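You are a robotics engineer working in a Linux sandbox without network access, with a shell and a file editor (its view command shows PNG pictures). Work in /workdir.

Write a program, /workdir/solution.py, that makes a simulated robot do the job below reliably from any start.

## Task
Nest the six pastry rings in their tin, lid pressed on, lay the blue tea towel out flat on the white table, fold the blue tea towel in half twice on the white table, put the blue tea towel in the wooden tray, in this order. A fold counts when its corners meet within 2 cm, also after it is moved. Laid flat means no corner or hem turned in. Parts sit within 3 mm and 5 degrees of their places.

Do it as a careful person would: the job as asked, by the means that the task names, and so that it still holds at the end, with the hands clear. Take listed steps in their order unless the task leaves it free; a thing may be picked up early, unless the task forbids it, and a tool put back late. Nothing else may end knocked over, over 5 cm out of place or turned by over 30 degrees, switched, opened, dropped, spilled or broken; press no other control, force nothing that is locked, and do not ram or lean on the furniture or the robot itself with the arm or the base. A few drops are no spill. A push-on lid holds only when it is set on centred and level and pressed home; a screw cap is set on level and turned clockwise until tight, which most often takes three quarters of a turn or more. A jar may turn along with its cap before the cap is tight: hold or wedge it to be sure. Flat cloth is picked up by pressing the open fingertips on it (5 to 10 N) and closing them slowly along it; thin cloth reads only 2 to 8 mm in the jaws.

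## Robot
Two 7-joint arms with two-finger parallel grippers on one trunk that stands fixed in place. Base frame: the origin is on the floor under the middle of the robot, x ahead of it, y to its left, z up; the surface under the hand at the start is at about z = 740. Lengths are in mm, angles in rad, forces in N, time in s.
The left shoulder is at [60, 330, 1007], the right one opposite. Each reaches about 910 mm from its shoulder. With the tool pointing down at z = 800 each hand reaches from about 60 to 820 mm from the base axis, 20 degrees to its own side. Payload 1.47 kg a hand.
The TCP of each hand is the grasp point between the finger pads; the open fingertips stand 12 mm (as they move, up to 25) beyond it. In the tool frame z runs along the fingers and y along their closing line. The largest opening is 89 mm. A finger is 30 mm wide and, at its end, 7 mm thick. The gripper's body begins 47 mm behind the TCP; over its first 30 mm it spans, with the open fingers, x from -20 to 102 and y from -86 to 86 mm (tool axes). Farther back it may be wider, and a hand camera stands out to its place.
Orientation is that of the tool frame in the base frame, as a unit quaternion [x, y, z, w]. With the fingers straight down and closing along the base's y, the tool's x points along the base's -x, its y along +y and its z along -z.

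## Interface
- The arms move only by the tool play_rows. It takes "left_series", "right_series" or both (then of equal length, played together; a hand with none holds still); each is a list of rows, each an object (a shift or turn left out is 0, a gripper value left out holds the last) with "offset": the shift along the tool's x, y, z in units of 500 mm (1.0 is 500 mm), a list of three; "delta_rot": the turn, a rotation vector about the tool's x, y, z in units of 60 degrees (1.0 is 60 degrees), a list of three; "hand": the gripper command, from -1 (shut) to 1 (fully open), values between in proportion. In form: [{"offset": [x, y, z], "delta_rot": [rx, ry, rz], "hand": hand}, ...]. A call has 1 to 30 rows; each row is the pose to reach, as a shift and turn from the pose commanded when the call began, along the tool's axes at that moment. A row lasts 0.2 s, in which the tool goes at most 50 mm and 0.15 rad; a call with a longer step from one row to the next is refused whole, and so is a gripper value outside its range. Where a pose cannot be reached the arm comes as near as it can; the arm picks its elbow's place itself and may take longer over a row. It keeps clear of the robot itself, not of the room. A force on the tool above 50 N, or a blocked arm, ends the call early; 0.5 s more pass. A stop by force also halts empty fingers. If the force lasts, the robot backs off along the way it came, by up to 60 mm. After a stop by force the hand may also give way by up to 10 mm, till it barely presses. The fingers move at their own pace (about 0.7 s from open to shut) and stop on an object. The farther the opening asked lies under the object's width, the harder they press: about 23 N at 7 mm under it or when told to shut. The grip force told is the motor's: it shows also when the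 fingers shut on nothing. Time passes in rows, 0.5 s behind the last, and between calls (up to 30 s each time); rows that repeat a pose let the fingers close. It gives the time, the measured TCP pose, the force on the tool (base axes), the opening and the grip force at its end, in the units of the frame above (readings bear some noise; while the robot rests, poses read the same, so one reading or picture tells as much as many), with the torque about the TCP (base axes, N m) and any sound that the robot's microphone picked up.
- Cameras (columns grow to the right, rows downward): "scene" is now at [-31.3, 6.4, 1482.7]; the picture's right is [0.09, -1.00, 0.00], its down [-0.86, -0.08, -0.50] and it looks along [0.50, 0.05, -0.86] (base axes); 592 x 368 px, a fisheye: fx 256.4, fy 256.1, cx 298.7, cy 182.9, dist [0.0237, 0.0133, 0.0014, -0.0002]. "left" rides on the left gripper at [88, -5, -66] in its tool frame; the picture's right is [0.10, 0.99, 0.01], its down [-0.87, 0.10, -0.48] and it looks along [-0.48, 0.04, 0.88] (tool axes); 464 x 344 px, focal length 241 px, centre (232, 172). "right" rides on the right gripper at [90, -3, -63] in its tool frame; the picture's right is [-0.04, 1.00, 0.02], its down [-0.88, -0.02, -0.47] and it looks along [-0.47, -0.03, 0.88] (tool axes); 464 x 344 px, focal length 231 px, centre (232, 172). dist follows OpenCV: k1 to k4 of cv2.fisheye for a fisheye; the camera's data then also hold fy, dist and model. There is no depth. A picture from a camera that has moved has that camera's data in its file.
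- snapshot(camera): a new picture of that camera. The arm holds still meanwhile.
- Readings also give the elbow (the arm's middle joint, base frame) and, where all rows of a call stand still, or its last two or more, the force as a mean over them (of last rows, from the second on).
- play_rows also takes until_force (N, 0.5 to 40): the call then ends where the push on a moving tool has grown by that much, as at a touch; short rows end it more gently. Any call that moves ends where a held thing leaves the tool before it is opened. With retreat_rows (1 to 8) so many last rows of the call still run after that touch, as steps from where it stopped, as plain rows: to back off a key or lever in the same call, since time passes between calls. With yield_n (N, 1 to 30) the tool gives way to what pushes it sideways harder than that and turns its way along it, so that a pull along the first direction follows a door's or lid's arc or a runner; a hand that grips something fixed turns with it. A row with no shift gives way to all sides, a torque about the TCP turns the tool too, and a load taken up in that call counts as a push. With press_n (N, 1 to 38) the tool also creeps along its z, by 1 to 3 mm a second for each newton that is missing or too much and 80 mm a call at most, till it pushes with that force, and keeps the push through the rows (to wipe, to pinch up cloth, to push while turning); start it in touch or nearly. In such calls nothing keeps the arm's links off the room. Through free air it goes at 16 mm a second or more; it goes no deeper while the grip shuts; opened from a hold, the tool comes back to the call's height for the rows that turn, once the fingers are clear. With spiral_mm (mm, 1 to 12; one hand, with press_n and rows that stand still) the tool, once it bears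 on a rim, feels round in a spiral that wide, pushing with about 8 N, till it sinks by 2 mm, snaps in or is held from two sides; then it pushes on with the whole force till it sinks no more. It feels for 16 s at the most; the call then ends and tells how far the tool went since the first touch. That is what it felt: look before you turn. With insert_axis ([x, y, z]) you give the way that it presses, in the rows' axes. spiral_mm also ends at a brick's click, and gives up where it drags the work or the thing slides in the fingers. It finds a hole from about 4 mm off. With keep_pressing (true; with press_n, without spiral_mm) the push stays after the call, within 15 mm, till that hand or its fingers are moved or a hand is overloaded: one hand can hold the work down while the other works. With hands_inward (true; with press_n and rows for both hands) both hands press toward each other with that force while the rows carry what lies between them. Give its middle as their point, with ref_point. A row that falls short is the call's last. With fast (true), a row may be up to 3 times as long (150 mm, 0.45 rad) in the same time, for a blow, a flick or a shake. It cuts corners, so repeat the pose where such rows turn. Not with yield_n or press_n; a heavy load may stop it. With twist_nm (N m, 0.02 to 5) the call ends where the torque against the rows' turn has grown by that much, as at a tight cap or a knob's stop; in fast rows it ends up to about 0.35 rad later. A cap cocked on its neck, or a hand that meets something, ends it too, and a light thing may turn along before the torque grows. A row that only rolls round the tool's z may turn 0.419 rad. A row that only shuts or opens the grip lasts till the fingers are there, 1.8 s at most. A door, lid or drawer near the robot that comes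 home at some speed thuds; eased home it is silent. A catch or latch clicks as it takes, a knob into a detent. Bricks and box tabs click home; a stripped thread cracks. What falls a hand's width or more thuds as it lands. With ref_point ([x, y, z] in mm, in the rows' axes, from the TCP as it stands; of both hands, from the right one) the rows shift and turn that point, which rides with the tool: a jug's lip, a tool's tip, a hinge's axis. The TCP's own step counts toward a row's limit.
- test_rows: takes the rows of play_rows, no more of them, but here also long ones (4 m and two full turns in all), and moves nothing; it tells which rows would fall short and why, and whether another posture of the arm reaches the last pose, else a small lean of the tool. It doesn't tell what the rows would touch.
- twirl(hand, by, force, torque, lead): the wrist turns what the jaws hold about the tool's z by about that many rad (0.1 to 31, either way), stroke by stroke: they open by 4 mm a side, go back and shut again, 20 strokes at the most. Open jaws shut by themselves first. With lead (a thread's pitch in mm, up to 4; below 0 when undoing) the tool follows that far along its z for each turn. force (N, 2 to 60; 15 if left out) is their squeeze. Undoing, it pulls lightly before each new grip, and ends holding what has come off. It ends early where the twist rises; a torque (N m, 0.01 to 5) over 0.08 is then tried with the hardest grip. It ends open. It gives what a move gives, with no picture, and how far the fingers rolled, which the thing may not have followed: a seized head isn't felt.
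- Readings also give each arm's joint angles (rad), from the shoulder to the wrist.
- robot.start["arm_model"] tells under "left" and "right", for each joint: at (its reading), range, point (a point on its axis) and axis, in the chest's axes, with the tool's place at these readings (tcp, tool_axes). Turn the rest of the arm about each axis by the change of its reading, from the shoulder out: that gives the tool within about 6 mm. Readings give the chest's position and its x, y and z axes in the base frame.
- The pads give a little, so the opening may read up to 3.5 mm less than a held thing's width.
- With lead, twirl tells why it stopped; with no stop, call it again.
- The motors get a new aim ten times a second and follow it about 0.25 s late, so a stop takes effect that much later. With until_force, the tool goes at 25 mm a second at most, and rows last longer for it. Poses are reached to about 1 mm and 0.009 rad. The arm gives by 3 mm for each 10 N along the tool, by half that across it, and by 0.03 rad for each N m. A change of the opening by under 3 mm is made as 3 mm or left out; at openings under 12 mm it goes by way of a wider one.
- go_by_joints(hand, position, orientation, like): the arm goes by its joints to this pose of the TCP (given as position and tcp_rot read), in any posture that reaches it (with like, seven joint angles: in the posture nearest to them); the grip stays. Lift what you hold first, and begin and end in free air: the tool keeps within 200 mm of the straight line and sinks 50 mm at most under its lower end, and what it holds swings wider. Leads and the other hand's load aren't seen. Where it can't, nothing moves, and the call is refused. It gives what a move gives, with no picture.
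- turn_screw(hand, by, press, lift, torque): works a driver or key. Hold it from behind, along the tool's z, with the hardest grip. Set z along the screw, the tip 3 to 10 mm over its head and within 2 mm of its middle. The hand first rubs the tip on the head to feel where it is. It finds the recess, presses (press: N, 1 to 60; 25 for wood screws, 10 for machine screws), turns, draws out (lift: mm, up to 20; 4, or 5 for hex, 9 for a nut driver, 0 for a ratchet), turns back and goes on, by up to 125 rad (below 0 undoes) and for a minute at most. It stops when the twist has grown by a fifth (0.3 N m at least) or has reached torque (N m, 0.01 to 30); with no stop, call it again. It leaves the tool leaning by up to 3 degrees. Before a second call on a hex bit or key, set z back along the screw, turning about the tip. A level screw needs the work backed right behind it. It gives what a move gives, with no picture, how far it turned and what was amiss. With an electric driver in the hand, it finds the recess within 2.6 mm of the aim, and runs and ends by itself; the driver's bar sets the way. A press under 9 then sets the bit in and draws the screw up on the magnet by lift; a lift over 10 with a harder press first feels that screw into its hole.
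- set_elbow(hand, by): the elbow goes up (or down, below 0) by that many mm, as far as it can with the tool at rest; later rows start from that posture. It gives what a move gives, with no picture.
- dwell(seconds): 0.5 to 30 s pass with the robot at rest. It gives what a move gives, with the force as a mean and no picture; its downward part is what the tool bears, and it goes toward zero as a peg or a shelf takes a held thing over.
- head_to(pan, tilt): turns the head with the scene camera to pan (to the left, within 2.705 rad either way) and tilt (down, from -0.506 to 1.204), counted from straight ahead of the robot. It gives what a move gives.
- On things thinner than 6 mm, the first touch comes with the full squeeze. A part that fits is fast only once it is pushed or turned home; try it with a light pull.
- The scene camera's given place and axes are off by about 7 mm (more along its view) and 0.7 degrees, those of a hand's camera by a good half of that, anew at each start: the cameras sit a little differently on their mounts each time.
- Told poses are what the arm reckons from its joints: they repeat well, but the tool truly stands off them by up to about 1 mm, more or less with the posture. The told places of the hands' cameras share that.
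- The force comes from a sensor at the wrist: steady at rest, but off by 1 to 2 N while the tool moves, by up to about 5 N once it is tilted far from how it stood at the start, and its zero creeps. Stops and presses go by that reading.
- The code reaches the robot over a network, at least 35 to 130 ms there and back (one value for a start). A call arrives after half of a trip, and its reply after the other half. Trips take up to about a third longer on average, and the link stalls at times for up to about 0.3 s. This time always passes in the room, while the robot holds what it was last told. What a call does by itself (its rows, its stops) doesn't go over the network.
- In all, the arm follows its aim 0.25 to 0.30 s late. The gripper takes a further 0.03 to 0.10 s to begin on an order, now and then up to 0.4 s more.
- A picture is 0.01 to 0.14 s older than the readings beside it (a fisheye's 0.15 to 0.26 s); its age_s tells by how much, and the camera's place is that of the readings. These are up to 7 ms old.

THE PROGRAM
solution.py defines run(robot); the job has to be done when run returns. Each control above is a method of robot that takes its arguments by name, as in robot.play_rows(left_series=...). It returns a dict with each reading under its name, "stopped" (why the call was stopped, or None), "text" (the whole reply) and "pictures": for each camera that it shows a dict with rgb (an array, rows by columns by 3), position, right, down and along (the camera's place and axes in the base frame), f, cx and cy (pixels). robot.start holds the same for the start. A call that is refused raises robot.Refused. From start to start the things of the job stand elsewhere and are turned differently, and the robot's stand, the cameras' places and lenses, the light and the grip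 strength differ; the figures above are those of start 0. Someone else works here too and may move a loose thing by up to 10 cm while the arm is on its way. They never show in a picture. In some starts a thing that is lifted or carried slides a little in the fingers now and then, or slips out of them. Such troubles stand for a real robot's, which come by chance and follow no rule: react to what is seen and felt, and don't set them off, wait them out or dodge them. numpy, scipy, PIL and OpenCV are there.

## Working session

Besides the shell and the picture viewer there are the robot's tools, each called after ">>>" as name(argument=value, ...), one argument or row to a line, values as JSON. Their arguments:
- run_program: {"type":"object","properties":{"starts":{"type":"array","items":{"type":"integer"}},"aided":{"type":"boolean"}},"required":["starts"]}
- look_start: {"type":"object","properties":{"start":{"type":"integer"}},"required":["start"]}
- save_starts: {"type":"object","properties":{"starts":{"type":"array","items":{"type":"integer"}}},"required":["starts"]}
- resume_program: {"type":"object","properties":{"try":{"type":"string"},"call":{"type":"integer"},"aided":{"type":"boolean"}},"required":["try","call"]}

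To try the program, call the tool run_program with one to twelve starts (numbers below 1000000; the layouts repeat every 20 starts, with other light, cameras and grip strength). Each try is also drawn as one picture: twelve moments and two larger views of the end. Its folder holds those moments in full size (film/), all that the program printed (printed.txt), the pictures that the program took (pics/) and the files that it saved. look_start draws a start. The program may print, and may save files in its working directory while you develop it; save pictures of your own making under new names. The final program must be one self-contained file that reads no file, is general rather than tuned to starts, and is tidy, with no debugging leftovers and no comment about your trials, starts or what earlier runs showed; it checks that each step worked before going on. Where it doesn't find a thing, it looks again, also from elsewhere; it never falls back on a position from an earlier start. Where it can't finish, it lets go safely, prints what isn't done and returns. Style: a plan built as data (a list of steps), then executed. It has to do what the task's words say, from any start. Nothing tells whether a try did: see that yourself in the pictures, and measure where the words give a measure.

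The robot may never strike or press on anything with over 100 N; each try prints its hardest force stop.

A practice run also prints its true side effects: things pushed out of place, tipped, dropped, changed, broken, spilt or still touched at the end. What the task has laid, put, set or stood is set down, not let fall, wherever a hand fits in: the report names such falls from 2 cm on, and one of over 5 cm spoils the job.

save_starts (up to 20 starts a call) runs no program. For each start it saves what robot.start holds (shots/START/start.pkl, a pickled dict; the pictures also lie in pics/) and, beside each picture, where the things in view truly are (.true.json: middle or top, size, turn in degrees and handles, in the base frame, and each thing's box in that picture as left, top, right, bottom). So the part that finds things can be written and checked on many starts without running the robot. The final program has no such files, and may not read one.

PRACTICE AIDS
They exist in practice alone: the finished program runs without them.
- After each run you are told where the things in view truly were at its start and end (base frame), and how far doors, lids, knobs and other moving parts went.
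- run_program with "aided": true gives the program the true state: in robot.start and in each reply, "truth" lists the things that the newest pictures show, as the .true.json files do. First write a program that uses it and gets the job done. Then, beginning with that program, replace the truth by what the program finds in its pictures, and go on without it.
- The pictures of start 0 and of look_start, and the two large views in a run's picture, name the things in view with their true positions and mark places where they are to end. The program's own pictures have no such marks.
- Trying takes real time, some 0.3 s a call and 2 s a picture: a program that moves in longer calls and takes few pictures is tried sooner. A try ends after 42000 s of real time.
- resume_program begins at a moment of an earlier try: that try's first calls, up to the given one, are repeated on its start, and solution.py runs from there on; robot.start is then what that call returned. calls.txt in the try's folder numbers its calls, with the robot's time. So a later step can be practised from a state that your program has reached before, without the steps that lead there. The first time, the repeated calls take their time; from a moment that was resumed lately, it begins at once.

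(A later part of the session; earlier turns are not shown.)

>>> run_program(
  starts=[139,142,143,144,145,146,147,149,151,154,155,161],
  aided=true,
)

```text
start 139: the program ran to its end; ended at 756 s after 409 calls; force stops 0; side effects: none; picture: runs/110_start139/film.png
truly, at the start (base frame, mm): smallest pastry ring middle [445.0, 167.0, 746.0], turned -77.0 degrees; very small pastry ring middle [397.0, 118.0, 746.0], turned -77.0 degrees; small pastry ring middle [331.0, 95.0, 746.0], turned 8.0 degrees; medium pastry ring middle [474.0, 14.0, 746.0], turned -108.0 degrees; large pastry ring middle [579.0, -223.0, 746.0], turned 108.0 degrees; largest pastry ring middle [376.0, -129.0, 746.0], turned 160.0 degrees; tin lid middle [444.0, 252.0, 745.0], turned -68.0 degrees; blue tea towel middle [544.0, -111.0, 756.0], its own corners [[624.0, -8.0, 732.0], [639.0, -102.0, 733.0], [429.0, -186.0, 732.0], [619.0, -77.0, 765.0]], 18% lying open; white table top [632.0, 275.0, 731.0], turned -88.0 degrees; linen tray top [485.0, -420.0, 737.0], turned -92.0 degrees; ring tin middle [526.0, 174.0, 750.0], turned -73.0 degrees; green t-shirt middle [516.0, 452.0, 760.0], its own corners (two of the hem, then the upper outer ends) [[570.0, 396.0, 733.0], [480.0, 430.0, 733.0], [578.0, 513.0, 732.0], [563.0, 470.0, 768.0]], the middle of its top edge [552.0, 478.0, 760.0], 22% lying open; wooden tray middle [485.0, -420.0, 746.0], turned -92.0 degrees
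truly, at the end (base frame, mm): tin lid middle [528.0, 174.0, 775.0], turned -68.0 degrees; blue tea towel middle [487.0, -413.0, 741.0], its own corners [[380.0, -331.0, 745.0], [405.0, -323.0, 739.0], [389.0, -320.0, 738.0], [382.0, -325.0, 744.0]], 26% lying open; white table top [632.0, 275.0, 731.0], turned -88.0 degrees; linen tray top [489.0, -413.0, 737.0], turned -91.0 degrees; green t-shirt middle [516.0, 452.0, 760.0], its own corners (two of the hem, then the upper outer ends) [[570.0, 396.0, 733.0], [480.0, 430.0, 733.0], [578.0, 513.0, 732.0], [563.0, 470.0, 768.0]], the middle of its top edge [552.0, 478.0, 760.0], 22% lying open; wooden tray middle [489.0, -413.0, 746.0], turned -91.0 degrees
nest the smallest ring: a part was not in the grip
Done.

start 142: the program ran to its end; ended at 1147 s after 615 calls; force stops 0; side effects: none; picture: runs/110_start142/film.png
truly, at the start (base frame, mm): smallest pastry ring middle [448.0, 145.0, 753.0], turned 32.0 degrees; very small pastry ring middle [362.0, 80.0, 753.0], turned -54.0 degrees; small pastry ring middle [351.0, 17.0, 753.0], turned -42.0 degrees; medium pastry ring middle [334.0, -154.0, 753.0], turned 77.0 degrees; large pastry ring middle [360.0, -87.0, 753.0], turned 108.0 degrees; largest pastry ring middle [408.0, -224.0, 753.0], turned -96.0 degrees; tin lid middle [411.0, 302.0, 752.0], turned 25.0 degrees; blue tea towel middle [603.0, -53.0, 765.0], its own corners [[682.0, 31.0, 743.0], [683.0, -53.0, 752.0], [509.0, -133.0, 739.0], [683.0, -56.0, 751.0]], 16% lying open; white table top [669.0, 292.0, 738.0], turned -94.0 degrees; linen tray top [473.0, -400.0, 744.0], turned -89.0 degrees; ring tin middle [570.0, 202.0, 757.0], turned -154.0 degrees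; green t-shirt middle [574.0, 480.0, 766.0], its own corners (two of the hem, then the upper outer ends) [[621.0, 418.0, 740.0], [536.0, 462.0, 739.0], [642.0, 534.0, 739.0], [622.0, 493.0, 774.0]], the middle of its top edge [612.0, 502.0, 767.0], 22% lying open
truly, at the end (base frame, mm): tin lid middle [573.0, 204.0, 782.0], turned 25.0 degrees; blue tea towel middle [481.0, -392.0, 750.0], its own corners [[370.0, -322.0, 745.0], [368.0, -324.0, 751.0], [366.0, -321.0, 748.0], [371.0, -326.0, 747.0]], 23% lying open; white table top [669.0, 292.0, 738.0], turned -94.0 degrees; linen tray top [475.0, -395.0, 744.0], turned -89.0 degrees; wooden tray middle [475.0, -395.0, 753.0], turned -89.0 degrees; green t-shirt middle [574.0, 480.0, 766.0], its own corners (two of the hem, then the upper outer ends) [[621.0, 418.0, 740.0], [536.0, 462.0, 739.0], [642.0, 534.0, 739.0], [622.0, 493.0, 774.0]], the middle of its top edge [612.0, 502.0, 767.0], 22% lying open
lay the towel out flat: e held thing left the tool; the commanded pose is now the measured one
lay the towel out flat: the towel does not lie flat
lay the towel out flat: e held thing left the tool; the commanded pose is now the measured one
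lay the towel out flat: the towel does not lie flat
lay the towel out flat: e held thing left the tool; the commanded pose is now the measured one
lay the towel out flat: the towel does not lie flat
Done.

start 143: the program ran to its end; ended at 726 s after 410 calls; force stops 0; side effects: none; picture: runs/110_start143/film.png
truly, at the start (base frame, mm): smallest pastry ring middle [644.0, 36.0, 755.0], turned -161.0 degrees; very small pastry ring middle [348.0, 234.0, 755.0], turned -179.0 degrees; small pastry ring middle [403.0, 197.0, 755.0], turned -147.0 degrees; medium pastry ring middle [417.0, -45.0, 755.0], turned 40.0 degrees; large pastry ring middle [375.0, -262.0, 755.0], turned 9.0 degrees; largest pastry ring middle [452.0, -274.0, 755.0], turned -81.0 degrees; tin lid middle [428.0, 104.0, 754.0], turned -98.0 degrees; blue tea towel middle [574.0, -76.0, 763.0], its own corners [[654.0, 28.0, 741.0], [672.0, -65.0, 753.0], [457.0, -170.0, 741.0], [617.0, -34.0, 786.0]], 20% lying open; white table top [621.0, 264.0, 740.0], turned -85.0 degrees; linen tray top [575.0, -458.0, 746.0], turned -86.0 degrees; ring tin middle [527.0, 166.0, 759.0], turned -84.0 degrees; wooden tray middle [575.0, -458.0, 755.0], turned -86.0 degrees; green t-shirt middle [497.0, 435.0, 768.0], its own corners (two of the hem, then the upper outer ends) [[553.0, 381.0, 742.0], [462.0, 411.0, 741.0], [555.0, 499.0, 741.0], [542.0, 455.0, 777.0]], the middle of its top edge [531.0, 463.0, 769.0], 22% lying open
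truly, at the end (base frame, mm): tin lid middle [528.0, 166.0, 784.0], turned -98.0 degrees; blue tea towel middle [581.0, -448.0, 751.0], its own corners [[462.0, -385.0, 758.0], [462.0, -383.0, 748.0], [465.0, -378.0, 748.0], [460.0, -383.0, 758.0]], 26% lying open; white table top [621.0, 264.0, 740.0], turned -85.0 degrees; linen tray top [579.0, -449.0, 746.0], turned -85.0 degrees; green t-shirt middle [497.0, 435.0, 768.0], its own corners (two of the hem, then the upper outer ends) [[553.0, 381.0, 742.0], [462.0, 411.0, 741.0], [555.0, 499.0, 741.0], [542.0, 455.0, 777.0]], the middle of its top edge [531.0, 463.0, 769.0], 22% lying open
Done.

start 144: the program ran to its end; ended at 740 s after 437 calls; force stops 0; side effects: none; picture: runs/110_start144/film.png
truly, at the start (base frame, mm): smallest pastry ring middle [433.0, 131.0, 758.0], turned 57.0 degrees; very small pastry ring middle [453.0, 231.0, 758.0], turned -110.0 degrees; small pastry ring middle [384.0, -211.0, 758.0], turned -138.0 degrees; medium pastry ring middle [517.0, 230.0, 758.0], turned -77.0 degrees; large pastry ring middle [420.0, 67.0, 758.0], turned 156.0 degrees; largest pastry ring middle [406.0, 329.0, 758.0], turned -69.0 degrees; tin lid middle [409.0, -110.0, 757.0], turned -90.0 degrees; blue tea towel middle [626.0, -13.0, 768.0], its own corners [[722.0, 89.0, 759.0], [734.0, 17.0, 744.0], [530.0, -90.0, 744.0], [664.0, -1.0, 786.0]], 18% lying open; white table top [688.0, 357.0, 743.0], turned -90.0 degrees; linen tray top [621.0, -318.0, 749.0], turned -83.0 degrees; wooden tray middle [621.0, -318.0, 758.0], turned -83.0 degrees; ring tin middle [588.0, 267.0, 762.0], turned -73.0 degrees
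truly, at the end (base frame, mm): tin lid middle [590.0, 266.0, 787.0], turned -90.0 degrees; blue tea towel middle [431.0, 11.0, 744.0], its own corners [[322.0, 177.0, 734.0], [322.0, -147.0, 738.0], [317.0, -156.0, 739.0], [321.0, 168.0, 734.0]], 51% lying open; white table top [688.0, 357.0, 743.0], turned -90.0 degrees; linen tray top [621.0, -318.0, 749.0], turned -83.0 degrees; ring tin middle [590.0, 266.0, 762.0], turned -73.0 degrees; wooden tray middle [621.0, -318.0, 758.0], turned -83.0 degrees; green t-shirt middle [579.0, 538.0, 771.0], its own corners (two of the hem, then the upper outer ends) [[630.0, 480.0, 744.0], [542.0, 517.0, 744.0], [643.0, 597.0, 744.0], [626.0, 554.0, 779.0]], the middle of its top edge [616.0, 563.0, 772.0], 22% lying open
nest the large ring: a part was not in the grip
fold the towel in half again: an arm did not get to its place
fold the towel in half again: the towel does not lie squarely folded
fold the towel in half again: an arm did not get to its place
fold the towel in half again: the towel does not lie squarely folded
fold the towel in half again: an arm did not get to its place
fold the towel in half again: the towel does not lie squarely folded
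fold the towel in half again: an arm did not get to its place
fold the towel in half again: the towel does not lie squarely folded
fold the towel in half again: an arm did not get to its place
fold the towel in half again: the towel does not lie squarely folded
Not done: fold the towel in half again; put the towel in the tray; slide the tray back to its place

start 145: the program ran to its end; ended at 742 s after 409 calls; force stops 0; side effects: none; picture: runs/110_start145/film.png
truly, at the start (base frame, mm): smallest pastry ring middle [494.0, -46.0, 755.0], turned -124.0 degrees; very small pastry ring middle [404.0, -17.0, 755.0], turned 89.0 degrees; small pastry ring middle [413.0, -287.0, 755.0], turned -68.0 degrees; medium pastry ring middle [441.0, -185.0, 755.0], turned -72.0 degrees; large pastry ring middle [603.0, 31.0, 755.0], turned 87.0 degrees; largest pastry ring middle [478.0, -303.0, 755.0], turned -103.0 degrees; tin lid middle [455.0, 276.0, 754.0], turned -19.0 degrees; blue tea towel middle [604.0, -164.0, 764.0], its own corners [[694.0, -71.0, 741.0], [698.0, -166.0, 741.0], [481.0, -225.0, 741.0], [682.0, -138.0, 773.0]], 18% lying open; white table top [734.0, 210.0, 740.0], turned -94.0 degrees; linen tray top [579.0, -485.0, 746.0], turned -92.0 degrees; ring tin middle [637.0, 119.0, 759.0], turned -105.0 degrees; green t-shirt middle [639.0, 398.0, 768.0], its own corners (two of the hem, then the upper outer ends) [[686.0, 336.0, 741.0], [601.0, 380.0, 741.0], [707.0, 452.0, 741.0], [687.0, 411.0, 776.0]], the middle of its top edge [678.0, 420.0, 769.0], 22% lying open; wooden tray middle [579.0, -485.0, 755.0], turned -92.0 degrees
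truly, at the end (base frame, mm): tin lid middle [640.0, 120.0, 784.0], turned -18.0 degrees; blue tea towel middle [579.0, -478.0, 751.0], its own corners [[465.0, -406.0, 756.0], [470.0, -401.0, 747.0], [472.0, -396.0, 747.0], [467.0, -404.0, 755.0]], 24% lying open; white table top [734.0, 210.0, 740.0], turned -94.0 degrees; linen tray top [581.0, -479.0, 746.0], turned -91.0 degrees
Done.

start 146: the program ran to its end; ended at 1022 s after 562 calls; force stops 0; side effects: none; picture: runs/110_start146/film.png
truly, at the start (base frame, mm): smallest pastry ring middle [514.0, 11.0, 749.0], turned -112.0 degrees; very small pastry ring middle [350.0, -40.0, 749.0], turned 173.0 degrees; small pastry ring middle [498.0, 70.0, 749.0], turned 92.0 degrees; medium pastry ring middle [409.0, -85.0, 749.0], turned -74.0 degrees; large pastry ring middle [422.0, 224.0, 749.0], turned 102.0 degrees; largest pastry ring middle [460.0, -293.0, 749.0], turned -87.0 degrees; tin lid middle [395.0, -221.0, 748.0], turned 124.0 degrees; blue tea towel middle [559.0, -82.0, 752.0], its own corners [[662.0, 38.0, 741.0], [672.0, -48.0, 745.0], [463.0, -189.0, 735.0], [492.0, -92.0, 759.0]], 23% lying open; white table top [652.0, 254.0, 734.0], turned -87.0 degrees; linen tray top [564.0, -463.0, 740.0], turned -83.0 degrees; ring tin middle [575.0, 147.0, 753.0], turned -67.0 degrees; wooden tray middle [564.0, -463.0, 749.0], turned -83.0 degrees
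truly, at the end (base frame, mm): tin lid middle [578.0, 149.0, 778.0], turned 123.0 degrees; blue tea towel middle [571.0, -461.0, 743.0], its own corners [[452.0, -401.0, 749.0], [451.0, -392.0, 741.0], [450.0, -391.0, 743.0], [450.0, -396.0, 744.0]], 26% lying open; white table top [652.0, 254.0, 734.0], turned -87.0 degrees; linen tray top [569.0, -458.0, 740.0], turned -83.0 degrees; green t-shirt middle [533.0, 428.0, 762.0], its own corners (two of the hem, then the upper outer ends) [[587.0, 373.0, 735.0], [497.0, 405.0, 735.0], [593.0, 491.0, 735.0], [579.0, 447.0, 770.0]], the middle of its top edge [568.0, 455.0, 763.0], 22% lying open
fold the towel in half: the towel is not in the grip
fold the towel in half: the towel does not lie squarely folded
lay the towel out flat: the towel does not lie flat
Done.

start 147: the program ran to its end; ended at 855 s after 462 calls; force stops 0; side effects: none; picture: runs/110_start147/film.png
truly, at the start (base frame, mm): smallest pastry ring middle [542.0, 335.0, 750.0], turned 7.0 degrees; very small pastry ring middle [401.0, 57.0, 750.0], turned 99.0 degrees; small pastry ring middle [461.0, 86.0, 750.0], turned -35.0 degrees; medium pastry ring middle [510.0, 115.0, 750.0], turned 61.0 degrees; large pastry ring middle [478.0, -6.0, 750.0], turned -131.0 degrees; largest pastry ring middle [453.0, 320.0, 750.0], turned -83.0 degrees; tin lid middle [454.0, -132.0, 749.0], turned 143.0 degrees; blue tea towel middle [638.0, -27.0, 759.0], its own corners [[717.0, 69.0, 736.0], [748.0, -14.0, 741.0], [527.0, -114.0, 736.0], [668.0, 11.0, 778.0]], 19% lying open; white table top [683.0, 363.0, 735.0], turned -86.0 degrees; linen tray top [563.0, -339.0, 741.0], turned -82.0 degrees; ring tin middle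 [591.0, 266.0, 754.0], turned -54.0 degrees; green t-shirt middle [561.0, 534.0, 763.0], its own corners (two of the hem, then the upper outer ends) [[616.0, 480.0, 736.0], [526.0, 511.0, 736.0], [620.0, 598.0, 736.0], [606.0, 554.0, 771.0]], the middle of its top edge [595.0, 562.0, 764.0], 22% lying open; wooden tray middle [563.0, -339.0, 750.0], turned -82.0 degrees
truly, at the end (base frame, mm): tin lid middle [595.0, 266.0, 779.0], turned 142.0 degrees; blue tea towel middle [568.0, -335.0, 745.0], its own corners [[438.0, -275.0, 752.0], [449.0, -274.0, 747.0], [447.0, -273.0, 742.0], [449.0, -279.0, 756.0]], 26% lying open; white table top [683.0, 363.0, 735.0], turned -86.0 degrees; linen tray top [570.0, -333.0, 741.0], turned -82.0 degrees; green t-shirt middle [561.0, 534.0, 763.0], its own corners (two of the hem, then the upper outer ends) [[616.0, 480.0, 736.0], [526.0, 511.0, 736.0], [620.0, 598.0, 736.0], [606.0, 554.0, 771.0]], the middle of its top edge [595.0, 562.0, 764.0], 22% lying open
lay the towel out flat: the hands do not have the towel by its corners
lay the towel out flat: the towel does not lie flat
Done.

start 149: the program ran to its end; ended at 1515 s after 830 calls; force stops 0; side effects: none; picture: runs/110_start149/film.png
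truly, at the start (base frame, mm): smallest pastry ring middle [337.0, 9.0, 746.0], turned -108.0 degrees; very small pastry ring middle [308.0, -231.0, 746.0], turned -6.0 degrees; small pastry ring middle [524.0, 19.0, 746.0], turned -84.0 degrees; medium pastry ring middle [271.0, -142.0, 746.0], turned -9.0 degrees; large pastry ring middle [277.0, -283.0, 746.0], turned -93.0 degrees; largest pastry ring middle [338.0, 66.0, 746.0], turned -173.0 degrees; tin lid middle [361.0, 195.0, 745.0], turned 58.0 degrees; blue tea towel middle [527.0, -137.0, 758.0], its own corners [[640.0, -86.0, 733.0], [617.0, -177.0, 732.0], [383.0, -193.0, 732.0], [574.0, -164.0, 746.0]], 16% lying open; white table top [617.0, 237.0, 731.0], turned -95.0 degrees; linen tray top [482.0, -432.0, 737.0], turned -97.0 degrees; ring tin middle [498.0, 151.0, 750.0], turned -58.0 degrees; wooden tray middle [482.0, -432.0, 746.0], turned -97.0 degrees; green t-shirt middle [523.0, 426.0, 759.0], its own corners (two of the hem, then the upper outer ends) [[570.0, 364.0, 733.0], [485.0, 408.0, 732.0], [591.0, 480.0, 732.0], [571.0, 439.0, 767.0]], the middle of its top edge [562.0, 448.0, 760.0], 22% lying open
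truly, at the end (base frame, mm): tin lid middle [500.0, 152.0, 775.0], turned 58.0 degrees; blue tea towel middle [578.0, -36.0, 750.0], its own corners [[435.0, 34.0, 739.0], [543.0, 32.0, 785.0], [637.0, -267.0, 755.0], [656.0, -44.0, 745.0]], 22% lying open; white table top [617.0, 237.0, 731.0], turned -95.0 degrees; linen tray top [482.0, -432.0, 737.0], turned -97.0 degrees; ring tin middle [500.0, 152.0, 750.0], turned -58.0 degrees; wooden tray middle [482.0, -432.0, 746.0], turned -97.0 degrees
nest the largest ring: the ring stays off centre
fold the towel in half again: the towel's end did not come to lie on the table
fold the towel in half again: the towel does not lie squarely folded
fold the towel in half: the towel does not lie squarely folded
lay the towel out flat: the towel does not lie flat
lay the towel out flat: the towel's tip did not come up
lay the towel out flat: the towel does not lie flat
lay the towel out flat: the hands do not have the towel by its corners
lay the towel out flat: the towel does not lie flat
lay the towel out flat: the towel's far corners do not lie open
lay the towel out flat: the towel does not lie flat
lay the towel out flat: the towel's far corners do not lie open
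lay the towel out flat: the towel does not lie flat
lay the towel out flat: the hands do not have the towel by its corners
lay the towel out flat: the towel does not lie flat
time up

start 151: the program ran to its end; ended at 743 s after 413 calls; force stops 0; side effects: none; picture: runs/110_start151/film.png
truly, at the start (base frame, mm): smallest pastry ring middle [465.0, 265.0, 762.0], turned -40.0 degrees; very small pastry ring middle [307.0, 222.0, 762.0], turned -88.0 degrees; small pastry ring middle [463.0, 19.0, 762.0], turned -161.0 degrees; medium pastry ring middle [334.0, -43.0, 762.0], turned 29.0 degrees; large pastry ring middle [349.0, -108.0, 762.0], turned 42.0 degrees; largest pastry ring middle [367.0, -189.0, 762.0], turned -27.0 degrees; tin lid middle [405.0, 120.0, 761.0], turned 2.0 degrees; blue tea towel middle [547.0, -86.0, 768.0], its own corners [[629.0, 32.0, 750.0], [657.0, -62.0, 748.0], [446.0, -185.0, 748.0], [561.0, -93.0, 807.0]], 20% lying open; white table top [611.0, 288.0, 747.0], turned -85.0 degrees; linen tray top [567.0, -378.0, 753.0], turned -78.0 degrees; ring tin middle [513.0, 174.0, 766.0], turned -108.0 degrees; green t-shirt middle [487.0, 459.0, 776.0], its own corners (two of the hem, then the upper outer ends) [[544.0, 405.0, 749.0], [453.0, 435.0, 749.0], [546.0, 523.0, 749.0], [533.0, 479.0, 784.0]], the middle of its top edge [522.0, 487.0, 777.0], 22% lying open
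truly, at the end (base frame, mm): tin lid middle [513.0, 175.0, 792.0], turned 4.0 degrees; blue tea towel middle [576.0, -373.0, 758.0], its own corners [[450.0, -325.0, 766.0], [452.0, -320.0, 754.0], [454.0, -313.0, 755.0], [446.0, -322.0, 760.0]], 27% lying open; white table top [611.0, 288.0, 747.0], turned -85.0 degrees; linen tray top [571.0, -376.0, 753.0], turned -78.0 degrees; green t-shirt middle [487.0, 459.0, 776.0], its own corners (two of the hem, then the upper outer ends) [[544.0, 405.0, 749.0], [453.0, 435.0, 749.0], [546.0, 523.0, 749.0], [533.0, 479.0, 784.0]], the middle of its top edge [522.0, 487.0, 777.0], 22% lying open
nest the very small ring: a part was not in the grip
lay the towel out flat: a corner of the towel is turned in
Done.

start 154: the program ran to its end; ended at 1033 s after 536 calls; force stops 0; side effects: none; picture: runs/110_start154/film.png
truly, at the start (base frame, mm): smallest pastry ring middle [430.0, -17.0, 752.0], turned 21.0 degrees; very small pastry ring middle [426.0, 190.0, 752.0], turned 86.0 degrees; small pastry ring middle [419.0, 109.0, 752.0], turned -160.0 degrees; medium pastry ring middle [407.0, -128.0, 752.0], turned -91.0 degrees; large pastry ring middle [412.0, -200.0, 752.0], turned -109.0 degrees; largest pastry ring middle [437.0, -292.0, 752.0], turned -92.0 degrees; tin lid middle [532.0, 16.0, 751.0], turned -105.0 degrees; blue tea towel middle [631.0, -141.0, 762.0], its own corners [[736.0, -59.0, 738.0], [730.0, -157.0, 743.0], [519.0, -228.0, 738.0], [692.0, -119.0, 788.0]], 18% lying open; white table top [675.0, 237.0, 737.0], turned -92.0 degrees; linen tray top [567.0, -457.0, 743.0], turned -87.0 degrees; ring tin middle [585.0, 148.0, 756.0], turned -60.0 degrees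; green t-shirt middle [571.0, 420.0, 765.0], its own corners (two of the hem, then the upper outer ends) [[621.0, 361.0, 739.0], [533.0, 400.0, 738.0], [636.0, 477.0, 738.0], [618.0, 435.0, 774.0]], the middle of its top edge [608.0, 444.0, 766.0], 22% lying open; wooden tray middle [567.0, -457.0, 752.0], turned -87.0 degrees
truly, at the end (base frame, mm): tin lid middle [589.0, 149.0, 781.0], turned -105.0 degrees; blue tea towel middle [570.0, -451.0, 750.0], its own corners [[457.0, -377.0, 744.0], [451.0, -385.0, 752.0], [453.0, -383.0, 753.0], [453.0, -385.0, 744.0]], 24% lying open; white table top [675.0, 237.0, 737.0], turned -92.0 degrees; linen tray top [569.0, -453.0, 743.0], turned -87.0 degrees
nest the large ring: a part was not in the grip
lay the towel out flat: the towel is not in sight
lay the towel out flat: the towel does not lie flat
Done.

start 155: the program ran to its end; ended at 695 s after 387 calls; force stops 0; side effects: none; picture: runs/110_start155/film.png
truly, at the start (base frame, mm): smallest pastry ring middle [318.0, -199.0, 751.0], turned -40.0 degrees; very small pastry ring middle [436.0, 339.0, 751.0], turned 92.0 degrees; small pastry ring middle [350.0, 280.0, 751.0], turned -139.0 degrees; medium pastry ring middle [350.0, -51.0, 751.0], turned -81.0 degrees; large pastry ring middle [351.0, 147.0, 751.0], turned -122.0 degrees; largest pastry ring middle [386.0, -219.0, 751.0], turned -85.0 degrees; tin lid middle [523.0, 127.0, 750.0], turned 103.0 degrees; blue tea towel middle [544.0, -58.0, 759.0], its own corners [[619.0, 41.0, 737.0], [642.0, -49.0, 738.0], [440.0, -174.0, 737.0], [608.0, -9.0, 792.0]], 19% lying open; white table top [558.0, 334.0, 736.0], turned -85.0 degrees; linen tray top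 [563.0, -342.0, 742.0], turned -70.0 degrees; ring tin middle [466.0, 236.0, 755.0], turned -56.0 degrees; green t-shirt middle [433.0, 504.0, 764.0], its own corners (two of the hem, then the upper outer ends) [[490.0, 451.0, 738.0], [398.0, 480.0, 737.0], [491.0, 569.0, 737.0], [478.0, 525.0, 772.0]], the middle of its top edge [467.0, 532.0, 765.0], 22% lying open
truly, at the end (base frame, mm): tin lid middle [469.0, 235.0, 780.0], turned 103.0 degrees; blue tea towel middle [570.0, -338.0, 748.0], its own corners [[437.0, -303.0, 756.0], [442.0, -308.0, 743.0], [444.0, -295.0, 743.0], [436.0, -303.0, 754.0]], 26% lying open; white table top [558.0, 334.0, 736.0], turned -85.0 degrees; linen tray top [567.0, -341.0, 742.0], turned -71.0 degrees; green t-shirt middle [433.0, 504.0, 764.0], its own corners (two of the hem, then the upper outer ends) [[490.0, 451.0, 738.0], [398.0, 480.0, 737.0], [491.0, 569.0, 737.0], [478.0, 525.0, 772.0]], the middle of its top edge [467.0, 532.0, 765.0], 22% lying open
Done.

start 161: the program ran to its end; ended at 813 s after 456 calls; force stops 0; side effects: none; picture: runs/110_start161/film.png
truly, at the start (base frame, mm): smallest pastry ring middle [216.0, -105.0, 751.0], turned 157.0 degrees; very small pastry ring middle [342.0, 108.0, 751.0], turned 133.0 degrees; small pastry ring middle [484.0, 111.0, 751.0], turned -119.0 degrees; medium pastry ring middle [306.0, -34.0, 751.0], turned 166.0 degrees; large pastry ring middle [354.0, 206.0, 751.0], turned -99.0 degrees; largest pastry ring middle [328.0, -202.0, 751.0], turned -94.0 degrees; tin lid middle [383.0, 297.0, 750.0], turned -33.0 degrees; blue tea towel middle [469.0, -25.0, 760.0], its own corners [[562.0, 70.0, 737.0], [576.0,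 -19.0, 736.0], [366.0, -115.0, 736.0], [527.0, 20.0, 779.0]], 18% lying open; white table top [580.0, 320.0, 736.0], turned -94.0 degrees; linen tray top [425.0, -375.0, 742.0], turned -96.0 degrees; ring tin middle [486.0, 218.0, 755.0], turned -150.0 degrees; green t-shirt middle [484.0, 508.0, 764.0], its own corners (two of the hem, then the upper outer ends) [[531.0, 447.0, 737.0], [446.0, 490.0, 737.0], [551.0, 562.0, 737.0], [532.0, 521.0, 772.0]], the middle of its top edge [522.0, 530.0, 765.0], 22% lying open; wooden tray middle [425.0, -375.0, 751.0], turned -96.0 degrees
truly, at the end (base frame, mm): tin lid middle [487.0, 218.0, 780.0], turned -33.0 degrees; blue tea towel middle [432.0, -364.0, 746.0], its own corners [[328.0, -277.0, 757.0], [333.0, -271.0, 742.0], [337.0, -264.0, 745.0], [331.0, -275.0, 754.0]], 26% lying open; white table top [580.0, 320.0, 736.0], turned -94.0 degrees; linen tray top [431.0, -366.0, 742.0], turned -96.0 degrees; green t-shirt middle [484.0, 508.0, 764.0], its own corners (two of the hem, then the upper outer ends) [[531.0, 447.0, 737.0], [446.0, 490.0, 737.0], [551.0, 562.0, 737.0], [532.0, 521.0, 772.0]], the middle of its top edge [522.0, 530.0, 765.0], 22% lying open; wooden tray middle [431.0, -366.0, 751.0], turned -96.0 degrees
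nest the small ring: a part did not arrive in the grip
Done.
```

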